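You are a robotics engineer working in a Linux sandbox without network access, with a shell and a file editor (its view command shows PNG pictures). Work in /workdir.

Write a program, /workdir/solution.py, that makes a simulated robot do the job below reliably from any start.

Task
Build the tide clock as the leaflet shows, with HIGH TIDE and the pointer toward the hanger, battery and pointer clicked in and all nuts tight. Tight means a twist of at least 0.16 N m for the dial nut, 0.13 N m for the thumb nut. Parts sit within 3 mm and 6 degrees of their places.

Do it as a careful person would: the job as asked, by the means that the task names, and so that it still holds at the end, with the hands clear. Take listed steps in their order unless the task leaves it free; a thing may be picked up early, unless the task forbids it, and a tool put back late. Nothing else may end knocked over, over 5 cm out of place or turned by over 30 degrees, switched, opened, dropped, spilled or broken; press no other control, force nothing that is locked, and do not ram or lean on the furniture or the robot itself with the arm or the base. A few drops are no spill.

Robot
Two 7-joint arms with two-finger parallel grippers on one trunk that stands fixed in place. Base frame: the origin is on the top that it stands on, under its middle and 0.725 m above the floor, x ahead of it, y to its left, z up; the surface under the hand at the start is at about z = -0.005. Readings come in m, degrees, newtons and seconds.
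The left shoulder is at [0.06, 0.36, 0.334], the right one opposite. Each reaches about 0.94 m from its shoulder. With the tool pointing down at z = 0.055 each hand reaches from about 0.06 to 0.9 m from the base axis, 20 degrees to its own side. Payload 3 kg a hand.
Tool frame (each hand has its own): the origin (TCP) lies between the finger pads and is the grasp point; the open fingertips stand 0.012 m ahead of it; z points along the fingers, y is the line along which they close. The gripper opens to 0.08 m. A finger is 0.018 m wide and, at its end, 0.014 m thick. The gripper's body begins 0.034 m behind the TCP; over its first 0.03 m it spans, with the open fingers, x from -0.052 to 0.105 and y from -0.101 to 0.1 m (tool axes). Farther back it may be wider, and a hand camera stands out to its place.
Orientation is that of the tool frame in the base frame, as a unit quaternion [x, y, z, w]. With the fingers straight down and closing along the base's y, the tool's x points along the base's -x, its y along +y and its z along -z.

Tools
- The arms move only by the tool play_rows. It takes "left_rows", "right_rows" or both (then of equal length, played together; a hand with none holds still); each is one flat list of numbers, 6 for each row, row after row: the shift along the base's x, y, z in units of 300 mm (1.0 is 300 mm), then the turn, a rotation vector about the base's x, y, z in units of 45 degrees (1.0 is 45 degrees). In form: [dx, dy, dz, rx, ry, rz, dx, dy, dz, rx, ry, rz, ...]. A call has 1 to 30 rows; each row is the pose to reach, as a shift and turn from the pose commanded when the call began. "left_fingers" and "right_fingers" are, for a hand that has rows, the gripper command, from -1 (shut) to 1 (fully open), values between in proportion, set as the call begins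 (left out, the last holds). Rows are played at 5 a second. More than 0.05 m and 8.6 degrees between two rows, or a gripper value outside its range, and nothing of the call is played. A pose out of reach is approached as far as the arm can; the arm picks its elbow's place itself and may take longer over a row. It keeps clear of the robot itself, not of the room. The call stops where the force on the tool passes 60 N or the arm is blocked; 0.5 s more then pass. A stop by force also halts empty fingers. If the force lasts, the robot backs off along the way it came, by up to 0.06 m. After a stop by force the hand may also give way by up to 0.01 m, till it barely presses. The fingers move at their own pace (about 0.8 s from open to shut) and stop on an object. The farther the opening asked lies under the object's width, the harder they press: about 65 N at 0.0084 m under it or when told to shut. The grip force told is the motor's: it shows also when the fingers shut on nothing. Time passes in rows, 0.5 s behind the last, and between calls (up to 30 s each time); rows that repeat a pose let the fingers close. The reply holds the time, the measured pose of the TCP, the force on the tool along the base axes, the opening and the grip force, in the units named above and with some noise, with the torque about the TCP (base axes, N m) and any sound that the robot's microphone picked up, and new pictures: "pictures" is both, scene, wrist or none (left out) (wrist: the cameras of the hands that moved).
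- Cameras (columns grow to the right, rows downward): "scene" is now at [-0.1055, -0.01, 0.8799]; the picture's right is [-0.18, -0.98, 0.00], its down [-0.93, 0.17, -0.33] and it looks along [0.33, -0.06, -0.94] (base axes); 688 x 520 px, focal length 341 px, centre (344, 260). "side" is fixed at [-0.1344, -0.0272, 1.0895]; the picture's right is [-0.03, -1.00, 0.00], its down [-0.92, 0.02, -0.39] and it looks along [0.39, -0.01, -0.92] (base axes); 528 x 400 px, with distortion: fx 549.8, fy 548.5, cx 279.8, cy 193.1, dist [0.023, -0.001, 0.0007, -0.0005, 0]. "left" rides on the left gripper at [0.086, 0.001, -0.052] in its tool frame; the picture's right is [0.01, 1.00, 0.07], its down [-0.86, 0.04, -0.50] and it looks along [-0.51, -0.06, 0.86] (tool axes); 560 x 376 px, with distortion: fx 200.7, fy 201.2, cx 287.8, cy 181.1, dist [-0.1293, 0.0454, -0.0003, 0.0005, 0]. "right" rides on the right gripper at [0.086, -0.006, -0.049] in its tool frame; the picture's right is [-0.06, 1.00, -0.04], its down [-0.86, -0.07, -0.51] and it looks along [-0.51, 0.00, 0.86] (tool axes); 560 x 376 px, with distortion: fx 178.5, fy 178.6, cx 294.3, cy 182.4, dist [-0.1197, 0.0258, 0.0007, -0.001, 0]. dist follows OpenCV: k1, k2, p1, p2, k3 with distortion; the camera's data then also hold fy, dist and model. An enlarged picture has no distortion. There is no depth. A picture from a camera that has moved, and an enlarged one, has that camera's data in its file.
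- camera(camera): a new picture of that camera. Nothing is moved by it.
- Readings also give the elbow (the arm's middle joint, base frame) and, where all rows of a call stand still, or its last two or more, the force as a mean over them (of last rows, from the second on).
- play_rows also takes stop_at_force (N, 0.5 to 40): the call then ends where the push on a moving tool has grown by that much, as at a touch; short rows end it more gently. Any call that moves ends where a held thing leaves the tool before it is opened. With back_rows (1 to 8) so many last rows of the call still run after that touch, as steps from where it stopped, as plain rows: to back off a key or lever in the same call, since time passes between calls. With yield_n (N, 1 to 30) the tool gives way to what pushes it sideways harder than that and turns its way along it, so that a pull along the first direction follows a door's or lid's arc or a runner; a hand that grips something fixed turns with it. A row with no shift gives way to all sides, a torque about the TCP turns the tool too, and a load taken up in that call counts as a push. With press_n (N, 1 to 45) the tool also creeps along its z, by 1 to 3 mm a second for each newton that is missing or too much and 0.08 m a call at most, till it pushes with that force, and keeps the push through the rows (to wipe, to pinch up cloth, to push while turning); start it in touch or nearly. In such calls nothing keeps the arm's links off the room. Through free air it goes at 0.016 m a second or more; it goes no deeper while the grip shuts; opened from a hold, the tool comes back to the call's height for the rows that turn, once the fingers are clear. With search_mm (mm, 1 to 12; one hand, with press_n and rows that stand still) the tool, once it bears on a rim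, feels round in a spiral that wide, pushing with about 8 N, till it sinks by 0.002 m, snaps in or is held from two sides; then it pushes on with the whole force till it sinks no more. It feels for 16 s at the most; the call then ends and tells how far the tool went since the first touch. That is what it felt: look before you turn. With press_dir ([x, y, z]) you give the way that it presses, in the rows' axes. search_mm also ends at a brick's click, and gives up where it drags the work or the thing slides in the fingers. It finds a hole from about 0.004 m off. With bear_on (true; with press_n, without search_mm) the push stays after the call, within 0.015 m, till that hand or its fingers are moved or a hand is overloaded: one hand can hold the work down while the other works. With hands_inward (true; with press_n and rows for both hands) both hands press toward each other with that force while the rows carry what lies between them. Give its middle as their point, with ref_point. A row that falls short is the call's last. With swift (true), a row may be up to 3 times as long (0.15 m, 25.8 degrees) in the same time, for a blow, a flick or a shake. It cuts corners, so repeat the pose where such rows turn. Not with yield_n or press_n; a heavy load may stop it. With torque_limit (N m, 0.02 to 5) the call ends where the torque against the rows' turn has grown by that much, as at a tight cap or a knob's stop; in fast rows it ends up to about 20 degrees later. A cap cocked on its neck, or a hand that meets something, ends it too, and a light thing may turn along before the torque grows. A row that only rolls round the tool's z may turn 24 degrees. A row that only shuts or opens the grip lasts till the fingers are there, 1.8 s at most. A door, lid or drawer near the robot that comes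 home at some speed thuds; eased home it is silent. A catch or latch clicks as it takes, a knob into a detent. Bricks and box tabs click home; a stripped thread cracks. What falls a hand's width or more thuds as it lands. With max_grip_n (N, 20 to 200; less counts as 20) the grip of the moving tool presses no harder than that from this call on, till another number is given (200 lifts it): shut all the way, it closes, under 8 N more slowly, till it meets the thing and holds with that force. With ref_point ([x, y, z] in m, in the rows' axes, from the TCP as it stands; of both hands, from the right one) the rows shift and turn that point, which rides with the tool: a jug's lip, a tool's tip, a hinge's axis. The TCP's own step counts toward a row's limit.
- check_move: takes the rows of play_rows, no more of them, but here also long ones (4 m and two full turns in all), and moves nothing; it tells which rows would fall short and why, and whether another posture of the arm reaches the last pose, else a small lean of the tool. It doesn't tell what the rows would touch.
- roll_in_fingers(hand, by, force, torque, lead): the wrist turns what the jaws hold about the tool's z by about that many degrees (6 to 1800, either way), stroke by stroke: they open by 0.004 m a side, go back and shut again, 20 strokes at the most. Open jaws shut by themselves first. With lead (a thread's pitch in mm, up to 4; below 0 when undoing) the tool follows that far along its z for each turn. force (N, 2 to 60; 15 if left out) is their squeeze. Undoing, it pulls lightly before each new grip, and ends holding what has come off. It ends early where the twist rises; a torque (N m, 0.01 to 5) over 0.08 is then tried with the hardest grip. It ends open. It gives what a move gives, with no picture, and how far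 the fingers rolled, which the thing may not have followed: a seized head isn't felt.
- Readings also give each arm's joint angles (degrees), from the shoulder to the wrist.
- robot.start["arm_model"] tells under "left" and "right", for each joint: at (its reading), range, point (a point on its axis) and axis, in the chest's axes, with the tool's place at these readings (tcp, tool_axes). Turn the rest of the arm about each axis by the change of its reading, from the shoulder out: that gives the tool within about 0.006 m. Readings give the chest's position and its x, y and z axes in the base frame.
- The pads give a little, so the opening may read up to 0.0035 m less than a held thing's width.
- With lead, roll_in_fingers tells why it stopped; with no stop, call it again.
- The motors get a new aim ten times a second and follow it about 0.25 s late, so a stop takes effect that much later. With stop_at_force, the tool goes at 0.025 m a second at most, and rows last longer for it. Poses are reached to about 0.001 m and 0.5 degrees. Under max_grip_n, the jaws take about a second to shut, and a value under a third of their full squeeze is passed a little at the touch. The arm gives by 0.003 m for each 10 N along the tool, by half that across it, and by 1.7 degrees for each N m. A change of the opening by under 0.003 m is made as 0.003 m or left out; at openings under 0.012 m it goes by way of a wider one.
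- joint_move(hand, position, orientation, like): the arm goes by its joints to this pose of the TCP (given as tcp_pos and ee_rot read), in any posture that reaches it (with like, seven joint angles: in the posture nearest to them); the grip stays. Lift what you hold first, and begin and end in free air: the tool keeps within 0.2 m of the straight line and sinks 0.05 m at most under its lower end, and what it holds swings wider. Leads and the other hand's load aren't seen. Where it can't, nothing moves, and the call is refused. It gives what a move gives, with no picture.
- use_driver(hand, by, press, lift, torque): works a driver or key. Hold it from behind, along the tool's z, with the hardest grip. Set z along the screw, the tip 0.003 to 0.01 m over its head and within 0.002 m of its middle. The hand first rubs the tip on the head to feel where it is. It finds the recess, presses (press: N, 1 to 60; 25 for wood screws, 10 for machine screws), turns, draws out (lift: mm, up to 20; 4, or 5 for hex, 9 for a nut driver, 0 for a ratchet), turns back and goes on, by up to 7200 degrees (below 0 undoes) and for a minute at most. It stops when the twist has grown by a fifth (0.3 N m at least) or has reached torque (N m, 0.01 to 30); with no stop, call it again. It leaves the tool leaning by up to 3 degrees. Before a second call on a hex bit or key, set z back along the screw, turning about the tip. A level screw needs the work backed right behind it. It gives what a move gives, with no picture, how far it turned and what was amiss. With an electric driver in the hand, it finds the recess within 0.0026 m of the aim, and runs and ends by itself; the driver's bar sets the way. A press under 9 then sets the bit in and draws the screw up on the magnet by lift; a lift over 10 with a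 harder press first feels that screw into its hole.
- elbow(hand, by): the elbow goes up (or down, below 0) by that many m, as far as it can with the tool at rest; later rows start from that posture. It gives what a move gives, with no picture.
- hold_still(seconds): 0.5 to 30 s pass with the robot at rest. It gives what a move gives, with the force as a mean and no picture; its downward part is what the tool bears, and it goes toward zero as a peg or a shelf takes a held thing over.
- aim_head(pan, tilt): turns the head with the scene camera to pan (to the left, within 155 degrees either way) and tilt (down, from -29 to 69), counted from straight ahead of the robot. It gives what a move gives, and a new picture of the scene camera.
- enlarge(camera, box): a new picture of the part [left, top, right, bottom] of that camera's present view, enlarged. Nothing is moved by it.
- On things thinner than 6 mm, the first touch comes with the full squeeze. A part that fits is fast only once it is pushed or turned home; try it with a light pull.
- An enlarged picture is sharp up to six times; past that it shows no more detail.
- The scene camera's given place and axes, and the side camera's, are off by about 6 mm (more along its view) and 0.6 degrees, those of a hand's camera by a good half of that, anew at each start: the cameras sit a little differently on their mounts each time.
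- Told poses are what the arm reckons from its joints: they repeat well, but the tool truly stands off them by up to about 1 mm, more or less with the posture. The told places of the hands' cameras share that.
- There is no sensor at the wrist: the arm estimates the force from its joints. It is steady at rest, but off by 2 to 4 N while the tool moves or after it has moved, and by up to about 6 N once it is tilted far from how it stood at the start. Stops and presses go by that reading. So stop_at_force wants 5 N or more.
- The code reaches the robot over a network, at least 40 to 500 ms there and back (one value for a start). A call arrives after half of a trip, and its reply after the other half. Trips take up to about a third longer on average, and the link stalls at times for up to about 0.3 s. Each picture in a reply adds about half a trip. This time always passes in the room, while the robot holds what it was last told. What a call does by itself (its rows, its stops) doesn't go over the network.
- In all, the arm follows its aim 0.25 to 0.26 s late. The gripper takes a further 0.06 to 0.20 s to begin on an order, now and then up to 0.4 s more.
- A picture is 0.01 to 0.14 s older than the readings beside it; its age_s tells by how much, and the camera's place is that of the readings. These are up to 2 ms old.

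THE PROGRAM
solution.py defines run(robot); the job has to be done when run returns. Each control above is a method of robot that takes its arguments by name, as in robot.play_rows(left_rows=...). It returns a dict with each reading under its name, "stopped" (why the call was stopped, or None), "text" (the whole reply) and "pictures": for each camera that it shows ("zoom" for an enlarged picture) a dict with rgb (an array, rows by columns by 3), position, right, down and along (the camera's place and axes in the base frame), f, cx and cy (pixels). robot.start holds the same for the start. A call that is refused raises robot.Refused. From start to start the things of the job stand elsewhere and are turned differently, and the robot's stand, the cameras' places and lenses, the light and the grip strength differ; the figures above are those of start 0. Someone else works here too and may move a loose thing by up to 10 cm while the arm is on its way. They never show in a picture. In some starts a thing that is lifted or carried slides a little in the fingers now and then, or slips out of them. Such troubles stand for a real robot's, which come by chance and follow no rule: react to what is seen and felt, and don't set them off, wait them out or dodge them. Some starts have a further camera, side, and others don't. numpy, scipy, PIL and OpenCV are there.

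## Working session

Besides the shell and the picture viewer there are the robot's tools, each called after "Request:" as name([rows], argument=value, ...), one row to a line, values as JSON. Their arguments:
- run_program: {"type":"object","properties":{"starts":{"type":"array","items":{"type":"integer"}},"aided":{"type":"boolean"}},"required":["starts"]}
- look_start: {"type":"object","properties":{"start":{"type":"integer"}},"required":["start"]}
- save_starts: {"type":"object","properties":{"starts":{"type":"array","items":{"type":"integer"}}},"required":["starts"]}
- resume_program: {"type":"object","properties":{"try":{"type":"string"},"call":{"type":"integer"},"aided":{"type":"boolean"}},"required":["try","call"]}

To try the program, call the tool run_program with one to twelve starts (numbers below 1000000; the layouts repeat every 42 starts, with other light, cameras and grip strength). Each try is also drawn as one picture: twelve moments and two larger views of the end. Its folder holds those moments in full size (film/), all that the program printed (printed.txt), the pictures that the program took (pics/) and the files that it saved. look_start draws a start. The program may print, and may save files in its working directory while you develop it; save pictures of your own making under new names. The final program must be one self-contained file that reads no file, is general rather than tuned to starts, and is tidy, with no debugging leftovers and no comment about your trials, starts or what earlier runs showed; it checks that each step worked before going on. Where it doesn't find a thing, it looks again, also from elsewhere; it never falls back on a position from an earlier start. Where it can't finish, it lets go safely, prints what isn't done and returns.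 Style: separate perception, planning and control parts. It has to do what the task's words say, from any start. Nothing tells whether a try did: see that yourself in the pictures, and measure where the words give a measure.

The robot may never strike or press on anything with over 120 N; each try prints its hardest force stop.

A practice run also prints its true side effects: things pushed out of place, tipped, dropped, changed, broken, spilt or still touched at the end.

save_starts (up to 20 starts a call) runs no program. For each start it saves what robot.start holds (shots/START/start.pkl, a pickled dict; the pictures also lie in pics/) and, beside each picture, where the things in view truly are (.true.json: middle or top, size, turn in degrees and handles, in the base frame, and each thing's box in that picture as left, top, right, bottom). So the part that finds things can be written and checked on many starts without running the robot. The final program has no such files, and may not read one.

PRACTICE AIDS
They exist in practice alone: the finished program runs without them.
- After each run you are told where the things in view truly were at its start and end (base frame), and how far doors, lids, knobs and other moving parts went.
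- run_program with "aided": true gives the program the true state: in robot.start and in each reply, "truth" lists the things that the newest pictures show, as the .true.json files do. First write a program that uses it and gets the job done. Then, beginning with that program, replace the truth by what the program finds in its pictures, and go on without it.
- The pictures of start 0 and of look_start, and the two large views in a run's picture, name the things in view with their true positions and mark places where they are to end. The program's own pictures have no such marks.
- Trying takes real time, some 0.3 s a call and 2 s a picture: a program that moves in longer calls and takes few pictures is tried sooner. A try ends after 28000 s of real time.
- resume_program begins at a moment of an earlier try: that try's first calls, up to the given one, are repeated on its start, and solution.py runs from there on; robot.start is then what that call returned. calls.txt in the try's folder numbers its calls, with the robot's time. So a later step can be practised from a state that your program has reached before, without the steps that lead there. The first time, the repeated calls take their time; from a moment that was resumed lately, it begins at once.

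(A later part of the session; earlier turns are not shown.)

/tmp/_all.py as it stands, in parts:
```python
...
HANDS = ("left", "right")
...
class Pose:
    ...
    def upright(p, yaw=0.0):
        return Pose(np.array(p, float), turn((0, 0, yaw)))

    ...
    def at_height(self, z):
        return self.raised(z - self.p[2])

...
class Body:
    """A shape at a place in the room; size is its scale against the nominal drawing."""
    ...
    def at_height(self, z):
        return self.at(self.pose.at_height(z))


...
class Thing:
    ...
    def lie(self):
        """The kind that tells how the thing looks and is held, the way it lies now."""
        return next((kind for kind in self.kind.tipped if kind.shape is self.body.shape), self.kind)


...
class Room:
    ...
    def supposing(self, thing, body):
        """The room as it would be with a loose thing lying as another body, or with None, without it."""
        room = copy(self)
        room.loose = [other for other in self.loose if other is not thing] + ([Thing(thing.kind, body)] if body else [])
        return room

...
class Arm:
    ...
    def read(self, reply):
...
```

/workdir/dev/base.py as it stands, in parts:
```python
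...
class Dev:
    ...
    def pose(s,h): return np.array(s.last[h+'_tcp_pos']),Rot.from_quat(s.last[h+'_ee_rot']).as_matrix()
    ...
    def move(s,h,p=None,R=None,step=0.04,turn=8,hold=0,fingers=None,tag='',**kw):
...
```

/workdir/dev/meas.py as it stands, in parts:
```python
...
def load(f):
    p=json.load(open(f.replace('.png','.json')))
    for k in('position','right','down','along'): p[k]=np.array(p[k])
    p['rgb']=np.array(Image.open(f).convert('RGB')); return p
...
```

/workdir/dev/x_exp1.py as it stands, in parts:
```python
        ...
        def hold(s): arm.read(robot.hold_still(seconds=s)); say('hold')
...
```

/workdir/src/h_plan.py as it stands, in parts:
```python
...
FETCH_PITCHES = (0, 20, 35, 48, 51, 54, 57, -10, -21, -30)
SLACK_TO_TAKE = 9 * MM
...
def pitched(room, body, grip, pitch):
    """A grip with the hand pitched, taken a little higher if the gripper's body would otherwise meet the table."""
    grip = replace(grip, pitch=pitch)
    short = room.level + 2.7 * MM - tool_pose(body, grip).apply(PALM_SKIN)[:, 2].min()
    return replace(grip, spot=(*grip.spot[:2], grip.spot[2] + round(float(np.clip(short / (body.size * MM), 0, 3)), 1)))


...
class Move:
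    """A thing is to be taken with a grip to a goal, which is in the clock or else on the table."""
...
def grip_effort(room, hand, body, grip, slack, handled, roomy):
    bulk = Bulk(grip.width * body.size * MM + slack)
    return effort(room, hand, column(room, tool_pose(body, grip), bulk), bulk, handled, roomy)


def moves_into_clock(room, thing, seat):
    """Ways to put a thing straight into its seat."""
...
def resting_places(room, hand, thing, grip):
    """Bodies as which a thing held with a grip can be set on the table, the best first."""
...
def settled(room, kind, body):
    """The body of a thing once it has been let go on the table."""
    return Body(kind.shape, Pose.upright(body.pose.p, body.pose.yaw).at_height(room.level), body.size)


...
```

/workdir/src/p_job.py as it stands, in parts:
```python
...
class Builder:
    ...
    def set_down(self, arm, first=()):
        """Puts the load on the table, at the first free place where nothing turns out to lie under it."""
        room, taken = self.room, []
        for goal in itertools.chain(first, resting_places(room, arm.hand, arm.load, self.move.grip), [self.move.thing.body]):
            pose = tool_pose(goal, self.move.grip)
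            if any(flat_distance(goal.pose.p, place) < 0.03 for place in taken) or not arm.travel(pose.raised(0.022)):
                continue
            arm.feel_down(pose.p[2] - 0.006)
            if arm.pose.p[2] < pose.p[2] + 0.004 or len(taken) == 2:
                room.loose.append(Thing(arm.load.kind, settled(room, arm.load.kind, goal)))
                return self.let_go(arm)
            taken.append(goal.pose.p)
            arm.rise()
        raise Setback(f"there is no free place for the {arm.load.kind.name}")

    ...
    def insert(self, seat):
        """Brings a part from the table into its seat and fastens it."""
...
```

```bash
cd /workdir && cat src/h_plan.py
```

```text
# ======================================================================================
# Planning: looks, grips and strokes
# ======================================================================================

FETCH_PITCHES = (0, 20, 35, 48, 51, 54, 57, -10, -21, -30)
SLACK_TO_TAKE = 9 * MM


def tool_pose(body, grip):
    """The tool's pose for a grip; a pitched hand holds with the lower corners of its pads."""
    R = pointing_down(grip.yaw, grip.pitch)
    pad = vec(-5.5 * np.sign(grip.pitch), 0, 9) * MM
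    above_tips = (3 * abs(R[2, 2]) + 3.5 * abs(R[2, 0])) * MM
    return body.pose @ Pose(vec(*grip.spot) * body.size * MM + UP * above_tips - R @ pad, R)


def pitched(room, body, grip, pitch):
    """A grip with the hand pitched, taken a little higher if the gripper's body would otherwise meet the table."""
    grip = replace(grip, pitch=pitch)
    short = room.level + 2.7 * MM - tool_pose(body, grip).apply(PALM_SKIN)[:, 2].min()
    return replace(grip, spot=(*grip.spot[:2], grip.spot[2] + round(float(np.clip(short / (body.size * MM), 0, 3)), 1)))


def column(room, pose, bulk):
    """Poses from one near the table straight up to the height of travel."""
    top = max(room.travel_height(pose, bulk) - pose.p[2], 0.0)
    return [pose.raised(height) for height in (0, min(top, 0.012), min(top, 0.03), top)]


def effort(room, hand, poses, bulk, handled=None, roomy=0.006):
    """How awkward some tool poses are for an arm: 0 if easy and roomy, endless if they cannot be had."""
    postures = [Posture(hand, pose) for pose in poses]
    if not all(posture.possible for posture in postures):
        return math.inf
    gap = room.clearance(hand, poses, bulk, handled)
    return max(posture.strain for posture in postures) + 2 * max(0.0, 1 - gap / roomy) if gap > 0 else math.inf


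@dataclass
class Move:
    """A thing is to be taken with a grip to a goal, which is in the clock or else on the table."""
    hand: str
    grip: Grip
    thing: Thing
    goal: Body
    into_clock: bool
    cost: float

    @property
    def key(self):
        return self.hand, self.grip, self.into_clock

    @property
    def width(self):
        return self.grip.width * self.goal.size * MM

    @property
    def taking(self):
        return tool_pose(self.thing.body, self.grip)

    @property
    def laden(self):
        return Bulk(self.width, self.thing.body.at(self.taking.inverse() @ self.thing.body.pose))

    def fills(self, opening):
        """Whether fingers that shut to an opening have the thing between them."""
        return max(self.width - 4.5 * MM, 1 * MM) < opening < self.width + 2.5 * MM


def grip_effort(room, hand, body, grip, slack, handled, roomy):
    bulk = Bulk(grip.width * body.size * MM + slack)
    return effort(room, hand, column(room, tool_pose(body, grip), bulk), bulk, handled, roomy)


def moves_into_clock(room, thing, seat):
    """Ways to put a thing straight into its seat."""
    goal = room.seated(seat).at_height(room.height(seat.landing))
    goals = [goal.swung(angle) for angle in range(0, 360, thing.kind.symmetry or 15)]
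    body, known, moves = thing.body, {}, []
    cramp = {hand: fastening_effort(room, hand, seat) for hand in HANDS}
    for hand, grip in itertools.product(HANDS, thing.lie.grips):
        taking = grip.cost + cramp[hand] + grip_effort(room, hand, body, grip, SLACK_TO_TAKE, thing, 0.008)
        if taking == math.inf:
            continue
        options, twist = [], Posture(hand, tool_pose(body, grip)).twist
        for target in goals:
            pose = tool_pose(target, grip)
            key = (hand, *pose.p.round(3), round(pose.yaw))
            if key not in known:
                known[key] = grip_effort(room, hand, target, grip, grip.slack * MM, thing, 0.004), Posture(hand, pose).twist
            leaving, end_twist = known[key]
            options.append(Move(hand, grip, thing, target, True, taking + leaving + abs(end_twist - twist) / 900))
        moves.append(min(options, key=lambda move: move.cost))
    return [move for move in moves if move.cost < math.inf]


def free_places(room, hand, thing):
    """Places on the table with room for a thing and the fingers round it, the best for an arm first."""
    places = room.table.places(0.02)
    places = places[room.table.covers(places, thing.body.radius + 0.03) & (places[:, 0] > 0.14)]
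    bodies = room.supposing(thing, None).obstacles
    gaps = np.min([body.distance(places + UP * 0.002, 0.3) for body in bodies], axis=0) - thing.body.radius
    stretch = {side: np.abs(np.linalg.norm((places - SHOULDERS[side])[:, :2], axis=1) - 0.5) for side in HANDS}
    merit = np.minimum(gaps, 0.05) - np.maximum(stretch[hand] - 0.14, 0) - 0.05 * sum(stretch.values())
    merit[gaps < 0.008] = -np.inf
    while merit.max() > -np.inf:
        best = places[merit.argmax()]
        merit[np.linalg.norm(places - best, axis=1) < 0.06] = -np.inf
        yield best


def resting_places(room, hand, thing, grip):
    """Bodies as which a thing held with a grip can be set on the table, the best first."""
    awkward = []
    for place in itertools.islice(free_places(room, hand, thing), 12):
        easy = bearing(place - SHOULDERS[hand]) + 180 - grip.yaw
        for angle in (0, 40, -40, 80, -80, 120, -120, 180):
            body = thing.body.at(Pose.upright(place, easy + angle))
            if grip.righting:
                body = body.swung(grip.righting, axis=tool_pose(body, grip).R[:, 1])
                body = body.shifted(UP * (room.level - body.edges[:, 2].min()))
            cost = grip_effort(room, hand, body, grip, SLACK_TO_TAKE, thing, 0.012)
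            if cost < 1.0:
                yield body
            elif cost < 2.5:
                awkward.append(body)
    yield from awkward


def settled(room, kind, body):
    """The body of a thing once it has been let go on the table."""
    return Body(kind.shape, Pose.upright(body.pose.p, body.pose.yaw).at_height(room.level), body.size)


def moves_to_table(room, thing, serves):
    """Ways to set a thing down, on its feet, at some place that serves a purpose, as judged on the room it leaves."""
    holds = []
    for hand, plain in itertools.product(HANDS, thing.lie.spare_grips or thing.lie.grips):
        for grip in [plain] if plain.righting else [pitched(room, thing.body, plain, pitch) for pitch in FETCH_PITCHES]:
            cost = grip.cost + abs(grip.pitch) / 40 + grip_effort(room, hand, thing.body, grip, SLACK_TO_TAKE, thing, 0.008)
            if cost < math.inf:
                holds.append((cost, hand, grip))
    for cost, hand, grip in sorted(holds, key=lambda hold: hold[0]):
        for body in itertools.islice(resting_places(room, hand, thing, grip), 12):
            if grip.righting or serves(room.supposing(thing, settled(room, thing.kind, body))):
                yield Move(hand, grip, thing, body, False, cost)
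                break


def moves_to_fetch(room, thing, seat):
    """Ways to fetch a thing out of an awkward place to one from which it can be put into its seat."""
    return moves_to_table(room, thing, lambda after: moves_into_clock(after, after.loose[-1], seat))


def moves_to_make_room(room, thing, seat):
    """Ways to take aside another loose thing that keeps the hands from this one."""
    def serves(after):
        return moves_into_clock(after, thing, seat) or any(moves_to_fetch(after, thing, seat))

    for other in room.loose:
        if other is not thing and other.body.distance(thing.body.edges, 0.2).min() < 0.15 and serves(room.supposing(other, None)):
            yield from moves_to_table(room, other, serves)


def viewpoints(room, hand, camera, body, like, bulk, distance, slant):
    """Tool poses from which a hand's camera sees a whole body, best at a slant from above and turned like a given one."""
    centre = (body.edges.min(axis=0) + body.edges.max(axis=0)) / 2
    radius = np.linalg.norm(body.edges - centre, axis=1).max() + 0.012
    distance = distance or max(0.14, 1.8 * radius)
    spare = max(0.0, camera.half_angle - math.degrees(math.atan2(radius, distance)))
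    wanted, options = Posture(hand, like), []
    for angle, pitch, further in itertools.product(range(-180, 180, 30), (0, 20, 35, 48, -20), (1.0, 1.4)):
        R = pointing_down(wanted.yaw + angle, pitch)
        for aside in {float(np.clip(30 - pitch - slant, -spare, spare)), 0.0}:
            sight = R @ turn((0, aside, 0)) @ camera.mount.R[:, 2]
            eye = centre - sight * distance * further
            pose = Pose(eye - R @ camera.mount.p, R)
            posture = Posture(hand, pose)
            cost = (abs(math.degrees(math.acos(-sight[2])) - slant) / 40 + abs(posture.twist - wanted.twist) / 120
                    + 2 * (further - 1) + np.linalg.norm(posture.lean - wanted.lean) / 25 + posture.strain)
            line = np.linspace(centre + UP * 0.01, eye, 16)
            if posture.possible and all(fixture.distance(line).min() > 0 for fixture in room.fixtures):
                options.append((cost, pose))
    for _, pose in sorted(options, key=lambda option: option[0]):
        if pose.p[2] > room.level + 0.04 and room.clearance(hand, column(room, pose, bulk), bulk) > 0.012:
            yield pose


def poses_to_press(room, hand, point, yaws):
    """Tool poses that put the shut fingertips on a point of the clock, the best first."""
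    poses = [Pose(point + UP * FINGERTIP, pointing_down(yaw)) for yaw in yaws]
    costs = [effort(room, hand, column(room, pose, Bulk(0)), Bulk(0), room.clock) + k / 50 for k, pose in enumerate(poses)]
    return [poses[k] for k in np.argsort(costs) if costs[k] < math.inf]


def stroke_range(room, hand, point, opening):
    """The widest run of tool yaws, as its lowest and highest, through which a hand can roll about a point."""
    middle = bearing(point - SHOULDERS[hand]) + MIDDLE_TWIST[hand]
    yaws = middle + np.arange(-150, 151, 7.5)

    def clear(yaw):
        pose = Pose(point, pointing_down(yaw))
        return Posture(hand, pose).possible and room.clearance(hand, [pose], Bulk(opening), room.clock) > 0.002

    runs = [list(run) for free, run in itertools.groupby(yaws, clear) if free]
    run = max(runs, key=len, default=[middle])
    return run[0], run[-1]


def fastening_effort(room, hand, seat):
    """How awkward it is for a hand to fasten a part: a folded arm feels forces badly, and a nut wants long strokes."""
    grip = seat.kind.grips[0]
    pose = tool_pose(room.seated(seat), grip)
    folded = min(max(0.0, 0.29 - Posture(hand, pose).stretch) / 0.025, 2.5)
    if seat.kind not in NUTS:
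        return folded / 2
    low, high = stroke_range(room, hand, pose.p, grip.width * room.size * MM + SLACK_TO_TAKE)
    return folded + max(0.0, 150 - (high - low)) / 30 if high - low >= 60 else math.inf
```

```bash
cd /workdir && cat src/c_models.py
```

```text
ORIGIN = Pose(np.zeros(3))
SIDES = (-1, 1)
STUD_X = 69.0


def draw_case(rim=("warm", 33)):
    """The case; rim is the colour and the height of whatever lies uppermost on its rim."""
    shape = Shape().tube(55.8, 78, 0, 33).tube(55.8, 80, 0, 31).tube(0, 80, 0, 6).box((-12, 78, 0), (12, 122, 6.5))
    shape.circle(80, 31, 72).circle(55.8, 33, 72)
    shape.circle(3.6, 6.7, 12, (0, 110), telling=True).line((-11, 122, 6.7), (11, 122, 6.7), 6, telling=True)
    for a in SIDES:
        stud = (a * STUD_X, 0)
        shape.rod((*stud, 36), (*stud, 64), 2.95, 14, telling=True).circle(2.05, 66, 10, stud).tube(0, 2.6, 33, 65.5, stud)
        shape.line((a * 12, 82, 6.7), (a * 12, 121, 6.7), 12, telling=True)
        for b, edge in itertools.product(SIDES, (29.5, 32.5)):
            shape.line((a * 17, b * edge - 4, 10.7), (a * 28.5, b * edge - 4, 10.7), 3)
            shape.line((a * edge, b * 17 - 4, 10.7), (a * edge, b * 28.5 - 4, 10.7), 3)
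    return (shape.paint(rim[0], around(60, rim[1]), around(76, rim[1])).paint("table", around(100, 15, 16))
            .paint("not table", around(35, 33)).paint("brass", lattice((-8, 8), (98, 107, 117), 6.7))
            .paint("not table", lattice((-8, 8), (98, 107, 117), 6.7)))


def draw_movement():
    shape = Shape().box((-28.3, -32.3, 0), (28.3, 24.3, 10.4))
    shape.tube(0, 7.8, 0, 26.3).rod((0, 0, 12), (0, 0, 25), 8.1, 6).circle(8.1, 26.3, 24)
    shape.tube(0, 3.7, 0, 37.2).rod((0, 0, 27), (0, 0, 37), 4, 10, telling=True).circle(4, 26.4, 16, telling=True)
    shape.tube(0, 1.7, 0, 47).rod((0, 0, 39), (0, 0, 47), 2, 8, telling=True).circle(2, 38.5, 12, telling=True)
    for a in SIDES:
        for z in (0.3, 10.5):
            shape.line((a * 28.6, -31, z), (a * 28.6, 23, z), 14).line((-27, a * 28.6 - 4, z), (27, a * 28.6 - 4, z), 14)
        shape.box((a * 26, -26.8, 10), (a * 28.3, -15.2, 19.9))
        for x in (25.8, 28.5):
            shape.line((a * x, -26, 20), (a * x, -16, 20), 6)
        for b in SIDES:
            shape.line((a * 26.2, b * 6 - 21, 20), (a * 27.8, b * 6 - 21, 20), 2)
            shape.box((a * 14, b * 7.4 - 21, 10), (a * 20, b * 10.3 - 21, 18))
    return (shape.paint("dark", around(21, 10)).paint("table", around(50, 5, 16))
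            .paint("dark", lattice((-23, 23), (-29, 21), 10))
            .paint("not dark", lattice((-35, 35), (-8, 12), 5), lattice((-16, 16), (-40, 31), 5))
            .paint("brass", around(3, 31, 8)).paint("bright", lattice((-27, 27), (-24, -21, -18), 19.5)))


def draw_battery():
    shape = Shape().barrel(7, -24.8, 24.8, 7).rod((-24, 0, 7), (24, 0, 7), 7, 24)
    for x in (-25, 11, 25):
        shape.hoop(7, (x, 0, 7), 28)
    return (shape.paint("blue", around(3.5, 7, 6)).paint("table", around(34, 7))
            .paint("blue", lattice((-21, -14, -7, 6), (-4, 4), 7)).paint("not blue", lattice((-32, 19), (-3, 3), 7))
            .paint("not table", lattice((17, 20), (-3, 0, 3), 7)))


def draw_dial():
    shape = Shape().tube(60, 63, 0, 12).tube(4.2, 63, 0, 3)
    shape.circle(63, 12, 72).circle(60, 12, 72).circle(63, 0, 36).circle(4.2, 3, 16)
    for a in SIDES:
        shape.line((a * 7, 0, 3), (a * 46, 0, 3), 14, telling=True)
    half = lattice((-36, -24, 24, 36), (3, 16, 21), 3)
    return (shape.paint("pale", around(30, 6), around(55, 9)).paint("table", around(74, 6, 16))
            .paint("cream", half).paint("sky", half * (1, -1, 1)))


def draw_nut(radius, face, height, hole, colour):
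    shape = Shape().tube(hole, radius - 0.5, 0, height - 0.5).rod((0, 0, 1), (0, 0, height - 1.5), radius, 8)
    shape.circle(face, height, 36).circle(hole, height, 24).circle(radius, 0.3, 24)
    return shape.paint(colour, around((hole + face) / 2, height)).paint("table", around(radius + 7, height / 2, 16))


def draw_tipped_nut(radius, face, height, hole, colour):
    """A nut that lies on its side, along x."""
    half, z = height / 2, 0.93 * radius
    shape = Shape().barrel(radius, 0.2 - half, half - 0.2, z).rod((1 - half, 0, z), (half - 1, 0, z), radius, 8)
    for a in SIDES:
        shape.hoop(face, (a * half, 0, z), 36).hoop(hole, (a * half, 0, z), 16)
    return shape.paint(colour, around(half - 1, z + 2)).paint("table", around(radius + 7, z, 16))


def draw_blade(lie):
    """The edges of the pointer, with its drawing placed at a pose."""
    outline = [(-3, -18, 3, -18, 4)]
    for a in SIDES:
        outline += [(a * 3, 8, a * 3, 35.7, 10), (a * 3, 35.7, 0, 52, 6), (a * 2.7, -7, a * 4, -18, 4)]
    shape = Shape().rod(lie.apply(UP), lie.apply(6 * UP), 6.5, 8).ball(6.5, lie.apply(6.9 * UP)[2], 32)
    for (x, y, to_x, to_y, count), z in itertools.product(outline, (0.1, 1.7)):
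        shape.line(lie.apply((x, y, z)), lie.apply((to_x, to_y, z)), count)
    return (shape.paint("dark", around(3.5, 5, 6)).paint("not dark", around(14, 5, 16))
            .paint("dark", lie.apply(lattice(0, (-14, 14, 22, 30, 38), 1)))
            .paint("not dark", lattice((-7, 7), (20, 30, 40), 1) + lie.p * (1, 0, 0.4), lie.apply(lattice(0, (-26, -34), 1))))


def draw_pointer():
    shape = draw_blade(ORIGIN).circle(6.5, 0.2, 24).tube(0, 6.2, 0, 8).tube(0, 5, 0, 10.5).tube(0, 2, 0, 12.7)
    return shape.box((-2.7, -17.7, 0.2), (2.7, 36, 1.5)).box((-0.3, 36, 0.2), (0.3, 50, 1.5))


def draw_tipped_pointer(side):
    """The pointer as it lies on its tip and the side of its hub, with its cap toward +x or -x."""
    shape = draw_blade(Pose(vec(-6.9 * side, 0, 6.3), turn((-6.5, 0, 0)) @ turn((0, 90 * side, 0))))
    shape.hoop(6.5, (-6.7 * side, 0, 6.3), 24).barrel(6.5, -6.7 * side, 3 * side, 6.3)
    return shape.box((-6.7 * side, -17.7, 3), (-5.4 * side, 36, 5))


def draw_upturned_pointer(roll):
    """The pointer as it lies on its tip and its cap, rolled about its length by an angle."""
    R = turn((-6.5 + 6.5 * math.cos(math.radians(roll)), 0, 0)) @ turn((0, roll, 0))
    lie = Pose(6.2 * UP - 6.9 * R[:, 2], R)
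    shape = draw_blade(lie).tube(0, 3.5, 0, 7)
    for radius in (2, 6.5):
        corners = lie.apply(around(radius, 0, 16))
        for a, b in zip(corners, np.roll(corners, 1, axis=0)):
            shape.line(a, b, 1, telling=radius == 2)
    return shape


def draw_ring():
    shape = Shape().tube(58.2, 77.8, 11, 18.9).tube(56.1, 79.8, 11, 16.8).tube(64, 79.8, 0, 16.8)
    shape.circle(79.9, 16.8, 72).circle(78, 19, 36).circle(79.9, 0, 36)
    shape.circle(56, 16.9, 72).circle(58, 19, 36).circle(56, 11, 36)
    for a in SIDES:
        shape.circle(3.4, 19, 16, (a * STUD_X, 0), telling=True)
    return (shape.paint("brass", around(59, 18), around(76, 18)).paint("table", around(92, 10, 16))
            .paint("table", around(44, 15)).paint("not brass", lattice((-STUD_X, STUD_X), (-1, 1), 19)))


def draw_rest():
    """The little cradle in which the battery or the pointer may lie, along x."""
    shape = Shape().box((-14, -15, 0), (14, 15, 6))
    for a in SIDES:
        shape.box((-14, a * 6.7, 6), (14, a * 12, 9))
        shape.line((a * 14, -14, 6), (a * 14, 14, 6), 10).line((a * 14, -14, 0.3), (a * 14, 14, 0.3), 10)
        for y, z in ((15, 0.3), (15, 6), (12, 9), (6.7, 9)):
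            shape.line((-13, a * y, z), (13, a * y, z), 10)
    return (shape.paint("warm", around(10, 8)).paint("table", around(27, 4, 16))
            .paint("warm", lattice((-12, 0, 12), (-10, 10), 9)).paint("table", lattice((-10, 0, 10), (-20, 20), 4)))


def draw_leaflet():
    """A board that leans back along +y."""
    shape = Shape()
    corners = [(-210, -96, 2), (210, -96, 2), (210, 92, 265), (-210, 92, 265)]
    for a, b in zip(corners, corners[1:] + corners[:1]):
        shape.line(a, b, 40)
    for share in np.arange(1, 21) / 20:
        shape.box((-209, 188 * share - 94, 0), (209, 97, 263 * share))
    xs = np.linspace(-195, 195, 9)
    return (shape.paint("not table", lattice(xs, -88, 12), lattice((-195, 195), -70, 38))
            .paint("table", lattice(xs, -110, 0)).paint("table", lattice((-226, 226), (-85, -70), 20)))


def draw_post():
    """The post that carries the head."""
    return Shape().tube(0, 50, -15, 55).box((-65, -24, 92), (66, 24, 124)).tube(0, 28, 0, 380, (-20, 0))


def draw_trunk():
    """The post and the feet of the arms, as far as they hide the table."""
    shape = draw_post().box((0, -34, 88), (76, 34, 122))
    for a in SIDES:
        shape.box((-100, a * 270, 0), (80, a * 450, 50))
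        shape.tube(0, 72, 0, 140, (60, a * 360)).tube(0, 58, 0, 380, (60, a * 360))
    return shape


def draw_plates():
    """The thin plates on which the arms stand."""
    return Shape().box((-100, 270, -15), (160, 450, 0)).box((-100, -270, -15), (160, -450, 0))


def draw_column():
    """The room round an arm's foot and shoulder that the robot keeps its hands out of."""
    shape = Shape().tube(0, 97, -15, 95).tube(0, 81, 0, 146).tube(0, 66, 0, 400)
    for y in (-86, -43, 43, 86):
        shape.tube(0, 54, 290, 390, (0, y))
    return shape


def draw_walls(depth, width):
    """The walls behind and beside a table, about the table's middle."""
    shape = Shape().box((depth / 2, -2000, -100), (2000, 2000, 2000))
    for a in SIDES:
        shape.box((-2000, a * (width / 2 + 140), -100), (2000, a * 2000, 2000))
    return shape


@lru_cache(maxsize=None)
def draw_fingers(opening):
    """The fingers in the tool frame, at an opening in whole millimetres."""
    shape, half = Shape(), opening / 2
    for a in SIDES:
        shape.box((-9, a * half, -9), (9, a * (half + 14), 12))
        shape.box((-10, a * (half + 6), -21), (10, a * (half + 22), -9))
        shape.box((-10.5, a * (half + 12), -34), (10.5, a * (half + 31), -21))
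    return shape


def draw_palm():
    """The gripper's body with its camera, in the tool frame."""
    return (Shape().box((-22, -102, -100), (22, 102, -34)).box((-32, -102, -100), (32, 102, -60))
            .box((-53, -45, -110), (-22, 45, -50)).box((22, -24, -100), (110, 24, -42)))


@dataclass(frozen=True)
class Grip:
    """A way to hold a part, in its drawing: the spot between the fingertips, the width there, and the tool's turn.

    The fingers open by slack to leave the part.
    With a part that has tipped over, the hand pitches on by righting before it lets go, so that the part comes onto its feet.
    """
    spot: tuple
    width: float
    yaw: float
    cost: float = 0.0
    slack: float = 6.5
    pitch: float = 0.0
    righting: float = 0.0


def grips_all_round(tips, width):
    return [Grip((0, 0, tips), width, yaw) for yaw in range(0, 360, 15)]


def grips_on_wall(radius, tips, width):
    """Grips across a round wall; those far from the studs are best."""
    return [Grip((*(radius * heading(angle))[:2], tips), width, angle + 90 * a, 0.6 * abs(heading(angle)[0]))
            for angle in range(0, 360, 15) for a in SIDES]


@dataclass(eq=False)
class Kind:
    """A kind of thing. It looks the same after a turn by symmetry (0 if it is round), and lies at one of the heights.

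    The grips are fit for putting it into the clock, the spare grips only for moving it about the table.
    The tipped kinds are the other ways in which it may come to lie after a fall.
    """
    name: str
    shape: Shape
    symmetry: float
    grips: list = field(default_factory=list)
    spare_grips: list = field(default_factory=list)
    heights: tuple = (0,)
    tipped: list = field(default_factory=list)


def grips_across(yaw, tips, width, **options):
    return [Grip((0, 0, tips), width, yaw + half_turn, **options) for half_turn in (0, 180)]


def grip_to_right(side, foot, width):
    """The grip that stands up a part which lies on its side, with its foot at x = -side * foot."""
    return Grip((side * (17.3 - foot), 0, 1.5), width, 90 - 90 * side, pitch=-10, righting=60)


def nut_kind(name, drawing, tips, width):
    radius, _, height, *_ = drawing
    grips = [grip_to_right(side, height / 2 + 2, width) for side in SIDES] + grips_across(90, 4, height, cost=2.0)
    for pitch, righting in ((0, 50), (20, -45), (42, -60)):
        grips += grips_across(0, radius - 4.5, width, cost=0.5, pitch=pitch, righting=righting)
    tipped = Kind(name, draw_tipped_nut(*drawing), 180, spare_grips=grips)
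    return Kind(name, draw_nut(*drawing), 0, grips_all_round(tips, width), tipped=[tipped])


def tipped_pointers():
    plain, over_the_tip = grips_across(90, 3, 12.5, cost=3.0), Grip((0, 0, 3.5), 12.5, 90, pitch=48, righting=-90)
    return [*(Kind("pointer", draw_tipped_pointer(side), 360, [], [grip_to_right(side, 6.9, 12.5), *plain]) for side in SIDES),
            *(Kind("pointer", draw_upturned_pointer(roll), 360, [], [over_the_tip, *plain]) for roll in (135, 180, 225))]


@dataclass(eq=False)
class Thing:
    """One thing of a kind, where it was last seen, and how sure that sighting was."""
    kind: Kind
    body: Body
    score: float = 1.0

    @property
    def lie(self):
        """The kind that tells how the thing looks and is held, the way it lies now."""
        return next((kind for kind in self.kind.tipped if kind.shape is self.body.shape), self.kind)


@dataclass(eq=False)
class Seat:
    """Where a part belongs, in the case's drawing.

    On its way down its foot may first meet something at the height entry. Below the height inside it has found
    its way in, and it comes to rest at about landing, from where it is pressed or screwed home.
    A part on the shaft follows the movement's play in the case. It is put in turned by lead, if a nut will drag it back.
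    """
    name: str
    kind: Kind
    place: tuple
    entry: float
    inside: float
    landing: float
    on_shaft: bool = False
    lead: float = 0.0


REST_FLOOR = 6.0
CASE = Kind("case", draw_case(), 360)
RING = Kind("ring", draw_ring(), 180, grips_on_wall(67.5, 4.5, 25.5))
DIAL = Kind("dial", draw_dial(), 360, grips_on_wall(61.5, 5, 4))
MOVEMENT = Kind("movement", draw_movement(), 360, grips_all_round(28, 8))
BATTERY = Kind("battery", draw_battery(), 360, [Grip((18.8 * a, 0, 4), 14, yaw, slack=4) for a in SIDES for yaw in (0, 180)],
               [Grip((0, 0, 4), 50 if yaw % 180 else 14, yaw) for yaw in range(0, 360, 90)]
               + [Grip((17 * a, 0, 4), 14, yaw, cost=0.4) for a in SIDES for yaw in (0, 180)], (0, REST_FLOOR))
POINTER = Kind("pointer", draw_pointer(), 360, grips_across(90, 4, 12.5), grips_all_round(4, 12.5), (0, REST_FLOOR),
               tipped_pointers())
THUMB_NUT = nut_kind("thumb nut", (10.3, 9.8, 13, 3.25, "brass"), 6, 20)
DIAL_NUT = nut_kind("dial nut", (9.2, 8.45, 8.5, 4.28, "steel"), 2.5, 17.5)
REST = Kind("rest", draw_rest(), 180)
NUTS = (DIAL_NUT, THUMB_NUT)
KINDS = (RING, DIAL, MOVEMENT, BATTERY, POINTER, THUMB_NUT, DIAL_NUT, REST)

SEATS = (
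    Seat("movement", MOVEMENT, (0, 0, 6), 10.7, 8.7, 6.5),
    Seat("battery", BATTERY, (0, -21, 17.4), 27, 25, 22, on_shaft=True),
    Seat("dial", DIAL, (0, 0, 33), 54, 38, 33, on_shaft=True, lead=1.5),
    Seat("dial nut", DIAL_NUT, (0, 0, 36), 54, 47, 41.5, on_shaft=True),
    Seat("pointer", POINTER, (0, 0, 46.2), 54, 51, 47, on_shaft=True),
    Seat("ring", RING, (0, 0, 34), 66, 39, 34),
    Seat("first thumb nut", THUMB_NUT, (STUD_X, 0, 53), 66, 64.5, 58.5),
    Seat("second thumb nut", THUMB_NUT, (-STUD_X, 0, 53), 66, 64.5, 58.5),
)
RIM_HEIGHT, PLAY = 33.0, 1.2
LEAFLET = draw_leaflet()
TABLE_SIZE = (0.83, 1.25)
NOMINAL_LEVEL = -0.005
PALM = draw_palm()
POST, TRUNK, PLATES = (Body(draw(), ORIGIN) for draw in (draw_post, draw_trunk, draw_plates))
SHOULDERS = {"left": vec(0.06, 0.36, 0.334), "right": vec(0.06, -0.36, 0.334)}
COLUMNS = {hand: Body(draw_column(), Pose(SHOULDERS[hand]).at_height(0)) for hand in HANDS}
```

```bash
cd /workdir && cat src/m_look.py && cat dev/t25.py && cat dev/x_drop.py
```

```text
# ======================================================================================
# Control: looking
# ======================================================================================

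HEAD_TILES = list(itertools.product(((-0.1, 0.36), (0.26, 0.78)), ((-0.68, 0.08), (-0.08, 0.64))))
OUT_OF_THE_HEADS_SIGHT = [(0.19, -0.47), (0.33, -0.54), (0.11, 0.0), (0.19, 0.47), (0.33, 0.54)]
SEARCH_DISC = Shape().circle(100, 0, 16).tube(0, 100, 0, 1)


class Lookout:
    """Takes the pictures that keep the room's map true, and lets one arm at a time into the room.

    doubts are sightings that led to nothing, and handled are the kinds of things that a hand may have tipped over.
    """

    def __init__(self, robot, room, arms):
        self.robot, self.room, self.arms = robot, room, arms
        self.head = None
        self.doubts = []
        self.handled = set()

    def colours(self, camera, view, screens=()):
        room = self.room
        places = room.table.places(0.008)
        places = places[view.shows(view.project(places))]
        for body in room.obstacles:
            places = places[body.distance(places + UP * 0.002) > 0.012]
        if len(places) > 20:
            camera.tone = main_tone(tones(view.sample(view.project(places))), camera.tone)
        tone = main_tone(tones(view.smooth[::8, ::8]).reshape(-1, 3)) if camera.tone is None else camera.tone
        return Colours(view, tone, [*room.fixtures, *screens])

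    def missing(self, kind):
        wanted = 1 if kind is REST else sum(seat.kind is kind and seat not in self.room.fitted for seat in SEATS)
        return wanted - sum(thing.kind is kind for thing in self.room.loose)

    def gather(self, pictures):
        """Adds the missing loose things that some pictures show, the large ones first and tipped ones last."""
        room, places = self.room, self.room.table.places(0.003)
        places = places[room.leaflet.distance(places + UP * 0.002) > 0.01]
        rounds = [(kind, [kind], 0.5) for kind in KINDS] + [(kind, kind.tipped, 0.6) for kind in self.handled if kind.tipped]
        for kind, lies, least in rounds:
            if self.missing(kind) <= 0:
                continue
            seen = [thing for colours in pictures for thing in spot(kind, lies, colours, places, room.size)]
            for thing, doubt in itertools.product(seen, self.doubts):
                if doubt.kind is kind and flat_distance(doubt.body.pose.p, thing.body.pose.p) < 0.02:
                    thing.score *= 0.85
            while self.missing(kind) > 0 and (best := surest(seen, least)):
                room.loose.append(best)
                seen = [thing for thing in seen if flat_distance(thing.body.pose.p, best.body.pose.p) > 0.015]
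                for colours in pictures:
                    colours.hide(best.body)

    def find_clock(self, overview):
        """Finds the case, with whatever is in it, from the head; at first its size is open, too."""
        room = self.room
        kind, sizes = (room.clock.kind, [room.size]) if room.clock else (CASE, [1.0, 0.9, 0.95, 1.05, 1.1])
        seen = []
        for place in overview.peaks(kind.shape, room.table.places(0.006), sizes[0], 3):
            colours = self.colours(self.head, self.head.look(ORIGIN, place[None], 0.15))
            for size in sizes:
                seen += [(thing, colours.view) for thing in spot(kind, [kind], colours, patch(place, 0.021, 0.003), size, 1)]
            if surest((thing for thing, _ in seen), 0.75):
                break
        clock = surest(thing for thing, _ in seen)
        if not clock:
            raise Setback("the case is not to be seen")
        if not room.clock:
            clock.body = fit(clock.body, [dict(seen)[clock]], freedom(yaw=3, size=0.03), reach=(2, 1, 0.6)).body
        room.clock, room.size = clock, clock.body.size

    def survey(self):
        """Maps the table anew from the head, with both arms out of the way."""
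        room = self.room
        for arm in self.arms.values():
            arm.park()
        if not self.head:
            self.head = Camera(self.robot, "scene", self.robot.aim_head(pan=0, tilt=69)["pictures"]["scene"], ORIGIN)
        overview = self.colours(self.head, self.head.look(ORIGIN))
        if not room.leaflet:
            room.leaflet = find_leaflet(overview, room.table)
            overview.hide(room.leaflet)
        self.find_clock(overview)
        room.loose = []
        self.gather([self.colours(self.head, self.head.look(ORIGIN, lattice(xs, ys, room.level)), [room.clock.body])
                     for xs, ys in HEAD_TILES])

    def search_table(self, kind):
        """Looks over the table with the hands' cameras until a missing thing turns up."""
        room = self.room
        places = np.vstack([[(x, y, room.level) for x, y in OUT_OF_THE_HEADS_SIGHT],
                            *(lattice((0.05, 0.22, 0.39, 0.56), y, room.level) for y in np.arange(-0.54, 0.55, 0.18))])
        for place in places[room.table.covers(places, -0.04)]:
            if any(fixture.distance(place[None] + UP * 0.01)[0] < 0 for fixture in room.fixtures):
                continue
            arm = self.use(nearer_hand(place))
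            disc = Body(SEARCH_DISC, Pose(place))
            if self.hover_over(arm, disc, arm.aim):
                self.gather([self.colours(arm.camera, arm.look(disc.edges, 0.02), room.screens())])
            if any(thing.kind is kind for thing in room.loose):
                return

    def find(self, kind):
        if not any(thing.kind is kind for thing in self.room.loose):
            self.search_table(kind)
        thing = surest((thing for thing in self.room.loose if thing.kind is kind), 0)
        if not thing:
            raise Setback(f"the {kind.name} is nowhere to be seen")
        return thing

    def use(self, hand):
        """Gives the room to one arm."""
        arm = self.arms[hand]
        for other in self.arms.values():
            if other is not arm:
                other.park()
        if not arm.calibrated:
            self.calibrate(arm)
        return arm

    def hover_over(self, arm, body, like, opening=None, distance=None, slant=0):
        bulk = replace(arm.bulk, opening=opening or arm.opening)
        poses = viewpoints(self.room, arm.hand, arm.camera, body, like, bulk, distance, slant)
        return any(arm.travel(pose, opening) for pose in itertools.islice(poses, 10))

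    def find_again(self, arm, thing, view, span, least):
        """Tells whether a view shows a thing within a span of its known place with some score, and notes where."""
        room = self.room
        colours = self.colours(arm.camera, view, room.screens(thing))
        kind = thing.kind if arm.calibrated else replace(thing.kind, heights=(0, -7, 7, -14, 14))
        lies = [kind, *kind.tipped] if kind in self.handled else [kind]
        seen = spot(kind, lies, colours, patch(thing.body.pose.at_height(room.level).p, span, 0.003), room.size, 2)
        found = surest([*seen, confirm(kind, colours, thing.body, (-3, 0, 3) if thing.lie.symmetry else (0,))], least)
        if found:
            thing.body, thing.score = found.body, found.score
        return bool(found)

    def tell_lie(self, arm, thing, from_above):
        """Settles, with a second look from aside, on which of its faces a thing lies."""
        room, kind = self.room, thing.kind
        colours = self.colours(arm.camera, from_above, room.screens(thing))
        places = patch(thing.body.pose.at_height(room.level).p, 0.012, 0.003)
        lies = [replace(lie, heights=(height,)) for lie in (kind, *kind.tipped) for height in lie.heights]
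        bodies = [seen.body for lie in lies for seen in spot(kind, [lie], colours, places, room.size, 1)]
        if bodies and self.hover_over(arm, thing.body, arm.aim, slant=50):
            views = [from_above, arm.look(thing.body.edges, 0.012)]
            thing.body = best_fit(bodies, views, freedom(z=0.5 * MM, yaw=3), colours.screens).body

    def study(self, arm, thing, like, opening=None, distance=None):
        """Looks down on a thing from close by, following it if it has been moved, and returns that view."""
        slant = 0
        for _ in range(4):
            if not self.hover_over(arm, thing.body, like, opening, distance, slant):
                raise Setback(f"the {arm.hand} hand cannot get a look at the {thing.kind.name}")
            view = arm.look(thing.body.edges, 0.022)
            if self.find_again(arm, thing, view, 0.021, 0.45 if thing.kind.symmetry else 0.6):
                if thing.kind.tipped and thing.kind in self.handled:
                    self.tell_lie(arm, thing, view)
                return view
            if not self.find_again(arm, thing, arm.look(), 0.135, 0.53):
                if slant:
                    break
                slant, distance = 30, 0.24
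        self.doubts.append(thing)
        raise Setback(f"the {thing.kind.name} is not where it was seen")

    def touch_rim(self, arm):
        """The height at which the shut fingers meet the case's rim, or the ring on it, and that height in the drawing."""
        room = self.room
        drawn = RIM_HEIGHT + sum(seat.kind.shape.height for seat in room.fitted if seat.kind is RING)
        for angle in sorted((90, 270, 45, 135, 225, 315), key=lambda a: abs(wrap(a + room.clock.body.pose.yaw, 180)), reverse=True):
            point = room.clock.body.to_room(74 * heading(angle) + UP * drawn)
            for pose in poses_to_press(room, arm.hand, point, room.clock.body.pose.yaw + angle + vec(0, 180)):
                if arm.travel(pose.raised(0.018), 0.0) and arm.feel_down(pose.p[2] - 0.018):
                    return arm.pose.p[2] - FINGERTIP, drawn
        raise Setback(f"the {arm.hand} hand did not meet the case's rim")

    def calibrate(self, arm):
        """Finds how a hand's camera truly sits, and the table's height and the parts' size, on the case."""
        room, clock = self.room, self.room.clock
        known, views, sightings = clock.body.pose.p, [], []
        middle = bearing(known - SHOULDERS[arm.hand]) + MIDDLE_TWIST[arm.hand]
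        sense = np.sign(Posture(arm.hand, arm.aim).twist) or 1
        for twist, distance in ((110, None), (20, 0.16), (-70, 0.24), (-130, 0.16)):
            views.append(self.study(arm, clock, Pose(known, pointing_down(middle + sense * twist)), 0.0, distance))
            sightings.append(clock.body)
            clock.body = clock.body.at_height(room.level)
        found = fit_camera(sightings, views, room.level, 0.004)
        if not found:
            raise Setback("the pictures of the case do not agree")
        clock.body = found.body
        touched, drawn = self.touch_rim(arm)
        arm.rise()
        found = fit_camera(sightings, [*views, arm.look(clock.body.edges, 0.006)], touched - drawn * found.body.size * MM, 0.0)
        if not found:
            raise Setback("the case does not stand where the hand felt it")
        offset = found.body.pose.p - known
        if any(other.calibrated for other in self.arms.values()) or np.linalg.norm(offset) > 0.025:
            offset = offset * (0, 0, 1)
        room.correct(offset, found.body.size)
        self.head.error = self.head.error + np.r_[offset @ self.head.mount.R, 0, 0, 0]
        clock.body, arm.camera.error, arm.calibrated = found.body, found.camera_error, True

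    def fix_clock(self, view, screens, by_movement=False):
        """Makes the clock's place exact by the edges of the case alone, or of the movement alone."""
        room, clock = self.room, self.room.clock
        pieces = [replace(clock.body, shape=CASE.shape), *(room.seated(seat) for seat in SEATS if seat in room.fitted)]
        guide, turns = (pieces.pop(1), [0]) if by_movement else (pieces.pop(0), [0, -1.5, 1.5])
        found = best_fit([guide.swung(angle) for angle in turns], [view], freedom(xy=0.6 * MM, z=0.5 * MM, yaw=max(turns) / 2),
                         [*screens, *pieces], CLOSE_REACH, bias=0.12)
        if found.score() > 0.45:
            exact = view.slide(found.body, guide.pose.p[2]).pose @ guide.pose.inverse() @ clock.body.pose
            clock.body = clock.body.at(Pose.upright(exact.p, exact.yaw))

    def track_clock(self, arm, screens=()):
        """Tells whether the clock is still about where it was, and notes its exact place."""
        clock = self.room.clock
        view = arm.look(clock.body.edges, 0.006)
        body = search(clock.body, view, 3 * MM, (0, -2, 2), screens, cells=4)
        found = fit(body, [view], freedom(z=1 * MM, yaw=2), screens)
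        if found.score() < 0.4:
            return False
        clock.body = view.slide(found.body, self.room.level)
        self.fix_clock(view, screens)
        return True

    def line_up(self, arm, seat):
        """Measures, in one picture, how the load sits in the fingers and where that stands which is to take it."""
        room, carried, tool = self.room, arm.carried, arm.pose
        view = arm.look(np.vstack([carried.edges, room.seated(seat).edges]), 0.008)
        view.screens, screens = [arm.fingers], [room.clock.body]
        turning = 3 * bool(seat.kind.symmetry)
        found = fit(carried, [view], freedom(xy=0.4 * MM, z=0.5 * MM, tilt=0.5, yaw=turning), screens, CLOSE_REACH, tool.p)
        if found.score() < 0.7:
            guesses = [search(carried, view, 6 * MM, screens=screens), *slides(carried, tool)]
            slid = best_fit(guesses, [view], freedom(xy=1.5 * MM, z=2 * MM, tilt=3, yaw=turning), screens, pivot=tool.p)
            found = slid if slid.score() > found.score() + 0.1 else found
        if found.score() < 0.35:
            return False
        arm.load.body = carried.at(tool.inverse() @ found.body.pose)
        if found.body.pose.p[2] > room.height(seat.entry):
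            self.fix_clock(view, [found.body], seat.on_shaft)
        return True

    def inspect(self, arm, seat):
        """Looks at a part in the clock, from several sides if need be, and notes how it sits or that it is not there."""
        room = self.room
        for aside in (0, 90, -180):
            self.study(arm, room.clock, arm.aim.nudged(vec(0, 0, 0, 0, 0, aside)))
            self.track_clock(arm, [room.seated(seat)])
            part, screens = room.seated(seat), [room.clock_without(seat)]
            view = arm.look(part.edges, 0.01)
            turns = sorted(range(-18, 19, 3), key=abs) if seat.kind.symmetry else [0]
            found = fit(search(part, view, 3 * MM, turns, screens, cells=6), [view], freedom(z=0.7 * MM, yaw=max(turns)), screens)
            if found.score() > 0.4 and flat_distance(found.body.pose.p, part.pose.p) < 3.5 * MM:
                return room.build_in(seat, view.slide(found.body, part.pose.p[2]))
        room.build_in(seat, None)
        raise Setback(f"the {seat.name} is not in its place")

    def watch_turning(self, arm, seat, most):
        """How far the clock has turned with the nut that the hand is on, in degrees clockwise."""
        room, clock = self.room, self.room.clock
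        body, nut = room.clock_without(seat), room.seated(seat)
        view = arm.look(body.edges, 0.004)
        turns = {0.0, likeliest_turn(body, nut.pose.p, np.arange(4, -most - 6, -1.0), view, [nut])}
        found = max((fit(body.swung(angle, nut.pose.p), [view], freedom(z=1 * MM, yaw=2), [nut], reach)
                     for angle in turns for reach in (WIDE_REACH, CLOSE_REACH)), key=Fit.score)
        if found.share() < 0.3:
            raise Setback("the clock has moved away under the hand")
        clock.body = clock.body.at(view.slide(found.body, room.level).pose)
        return wrap(body.pose.yaw - found.body.pose.yaw)

    def gauge_nut(self, arm, seat):
        """How far the nut between the fingers seems to stand above its seat."""
        room = self.room
        nut, known = room.seated(seat), room.clock_without(seat)
        view = arm.look(nut.edges, 0.016)
        clock = fit(known, [view], freedom(xy=1 * MM), [nut], CLOSE_REACH).body
        guesses = [nut.shifted(clock.pose.p - known.pose.p + UP * rise) for rise in vec(0, -1, 1) * MM]
        found = best_fit(guesses, [view], freedom(xy=0.0, z=1 * MM), [clock], reach=(0.5, 0.3, 0.2))
        return room.gap(seat) + found.body.pose.p[2] - nut.pose.p[2]


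from tp import *
for s in (2,5,6,7,11,12):
    room=mkroom(s); out=[]
    for seat in SEATS[:5]:
        th=[t for t in room.loose if t.kind is seat.kind][0]
        for lie in th.kind.tipped:
            th.body=Body(lie.shape,th.body.pose.at_height(room.level),th.body.size); t0=time.time()
            m=next(moves_to_fetch(room,th,seat),None); out.append('%s p%d r%d %.1f'%(m.hand[0],m.grip.pitch,m.grip.righting,m.cost) if m else 'NONE')
        room.loose.remove(th); room.build_in(seat,room.seated(seat))
    print(s,' | '.join(out))
TRIES_PER_STEP=4
def _main(robot):
    B=Builder(robot); room=B.room; rng=np.random.default_rng(int(abs(robot.start['left_tcp_pos'][0])*1e4))
    if not B.attempt(B.begin): return
    def tilts(name): return [(t['tilt'],[round(v*1e3) for v in t['centre']]) for t in TR[max(TR)] if name in t['name']]
    def get(seat):
        for _ in range(4):
            B.move,view=B.choose(B.lookout.find(seat.kind),seat); arm=B.arms[B.move.hand]
            t0=tilts(seat.kind.name); L('TRUE',seat.kind.name,t0)
            B.take(arm,B.move.thing,view)
            if B.move.into_clock: arm.look(); return print('got',seat.kind.name,tilts(seat.kind.name))
            B.set_down(arm,[B.move.goal]); print('moved',B.move.grip.righting,t0)
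        raise Setback('not taken')
    _find=Lookout.find; last=[None]
    def find(s,kind):
        t=_find(s,kind)
        return min((t for t in room.loose if t.kind is kind),key=lambda t:flat_distance(t.body.pose.p,last[0])) if last[0] is not None else t
    Lookout.find=find
    def seated(s,seat): return Body(seat.kind.shape,Pose.upright(s.clock.body.to_room(seat.place),s.clock.body.pose.yaw),s.size)
    Room.seated=seated
    for seat in (SEATS[4],SEATS[3]):
        last[0]=None
        for k in range(3):
            first=[k>0]
            def step():
                if first[0]: first[0]=False; raise Setback('dropped')
                get(seat)
            if not B.attempt(step): print('FAILED',seat.name); B.free_hands(); break
            B.tried.clear(); arm=B.arms[B.move.hand]
            if k==2: B.attempt(B.free_hands); break
            for goal in resting_places(room,arm.hand,arm.load,B.move.grip):
                pose=tool_pose(goal,replace(B.move.grip,pitch=(rng.uniform(35,55),rng.uniform(10,35))[k])).raised((0.06,0.08)[k])
                if seat.kind is POINTER:
                    tip=arm.load.body.pose.R[0,1]; pose=tool_pose(goal,replace(B.move.grip,pitch=(-70 if tip>0 else 80)-5*k*tip)).raised(0.10+.02*k)
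                if effort(room,arm.hand,[pose,pose.raised(.05)],Bulk(.04),roomy=.03)<1:
                    try:
                        if arm.travel(pose): break
                    except Setback: break
            last[0]=goal.pose.p; arm.set_fingers(0.04); arm.load=None
def run(robot):
    import sys; sys.path.insert(0,'/workdir/dev')
    import hooks
    hooks.go(globals(),robot,_main)
```

```bash
cd /workdir && cat dev/ed.py && python - <<'E'
import sys; sys.path.insert(0,'dev')
p='src/h_plan.py'; s=open(p).read()
a=s.index('def settled(room, kind, body):'); b=s.index('def moves_to_make_room')
s=s[:a]+'''def settled(room, kind, body, grip):
    """The body of a thing once it has been let go on the table."""
    shape = kind.shape if grip.righting else body.shape
    return Body(shape, Pose.upright(body.pose.p, body.pose.yaw).at_height(room.level), body.size)


def holds(room, thing):
    """The cost, the hand and the grip of each way to lift a thing off the table, the easiest first."""
    found = []
    for hand, plain in itertools.product(HANDS, thing.lie.spare_grips or thing.lie.grips):
        for grip in [plain] if plain.righting else [pitched(room, thing.body, plain, pitch) for pitch in FETCH_PITCHES]:
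            cost = grip.cost + abs(grip.pitch) / 40 + grip_effort(room, hand, thing.body, grip, SLACK_TO_TAKE, thing, 0.008)
            if cost < math.inf:
                found.append((cost, hand, grip))
    return sorted(found, key=lambda hold: hold[0])


def moves_to_table(room, thing, serves):
    """Ways to set a thing on its feet, or down at some place that serves a purpose, as judged on the room it leaves."""
    for cost, hand, grip in holds(room, thing):
        for body in itertools.islice(resting_places(room, hand, thing, grip), 12):
            if grip.righting or serves(room.supposing(thing, settled(room, thing.kind, body, grip))):
                yield Move(hand, grip, thing, body, False, cost)
                break


def moves_to_fetch(room, thing, seat):
    """Ways to fetch a thing out of an awkward place to one where it can be taken to its seat, or be stood up."""
    def serves(after):
        moved = after.loose[-1]
        if moved.lie is moved.kind:
            return moves_into_clock(after, moved, seat)
        return any(grip.righting and cost < 2.5 for cost, _, grip in holds(after, moved))

    return moves_to_table(room, thing, serves)


'''+s[b:]
open(p,'w').write(s)
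p='src/p_job.py'; s=open(p).read()
s=s.replace("settled(room, arm.load.kind, goal))","settled(room, arm.load.kind, goal, self.move.grip))")
open(p,'w').write(s)
E
grep -n "settled(" src/*.py dev/*.py; python build.py; cd dev; time python t25.py
```

```text
def sub(p,a,b):
    p='/workdir/src/'+p if '/' not in p else p
    s=open(p).read(); assert s.count(a)==1,(p,s.count(a),a); open(p,'w').write(s.replace(a,b))
def between(p,a,b,new):
    p='/workdir/src/'+p if '/' not in p else p
    s=open(p).read(); i=s.index(a); j=s.index(b,i+1) if b else len(s); open(p,'w').write(s[:i]+new+s[j:])
src/h_plan.py:130:def settled(room, kind, body, grip):
src/h_plan.py:151:            if grip.righting or serves(room.supposing(thing, settled(room, thing.kind, body, grip))):
src/p_job.py:112:                room.loose.append(Thing(arm.load.kind, settled(room, arm.load.kind, goal, self.move.grip)))
2 l p-10 r60 0.8 | l p-10 r60 1.7 | l p0 r0 3.0 | l p0 r0 3.0 | l p0 r0 3.0 | l p0 r0 3.0
5 l p-21 r0 2.5 | r p0 r0 3.0 | r p-10 r60 0.4 | l p48 r-90 1.3 | l p48 r-90 1.3 | l p48 r-90 1.3
6 l p-10 r60 0.2 | l p-10 r60 0.2 | l p-10 r60 0.2 | l p48 r-90 1.2 | l p48 r-90 1.2 | l p48 r-90 1.2
7 l p-10 r60 0.2 | l p0 r0 3.0 | l p0 r0 3.0 | l p0 r0 3.0 | l p0 r0 3.0 | l p0 r0 3.0
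11 r p0 r50 0.5 | l p-10 r60 0.2 | r p-10 r60 0.2 | r p0 r0 3.0 | r p0 r0 3.0 | r p0 r0 3.0
12 l p0 r0 2.0 | l p-10 r60 1.0 | r p48 r0 4.2 | r p48 r0 4.2 | r p48 r0 4.2 | r p48 r0 4.2
real	0m10.492s
user	0m10.613s
sys	0m0.084s
```

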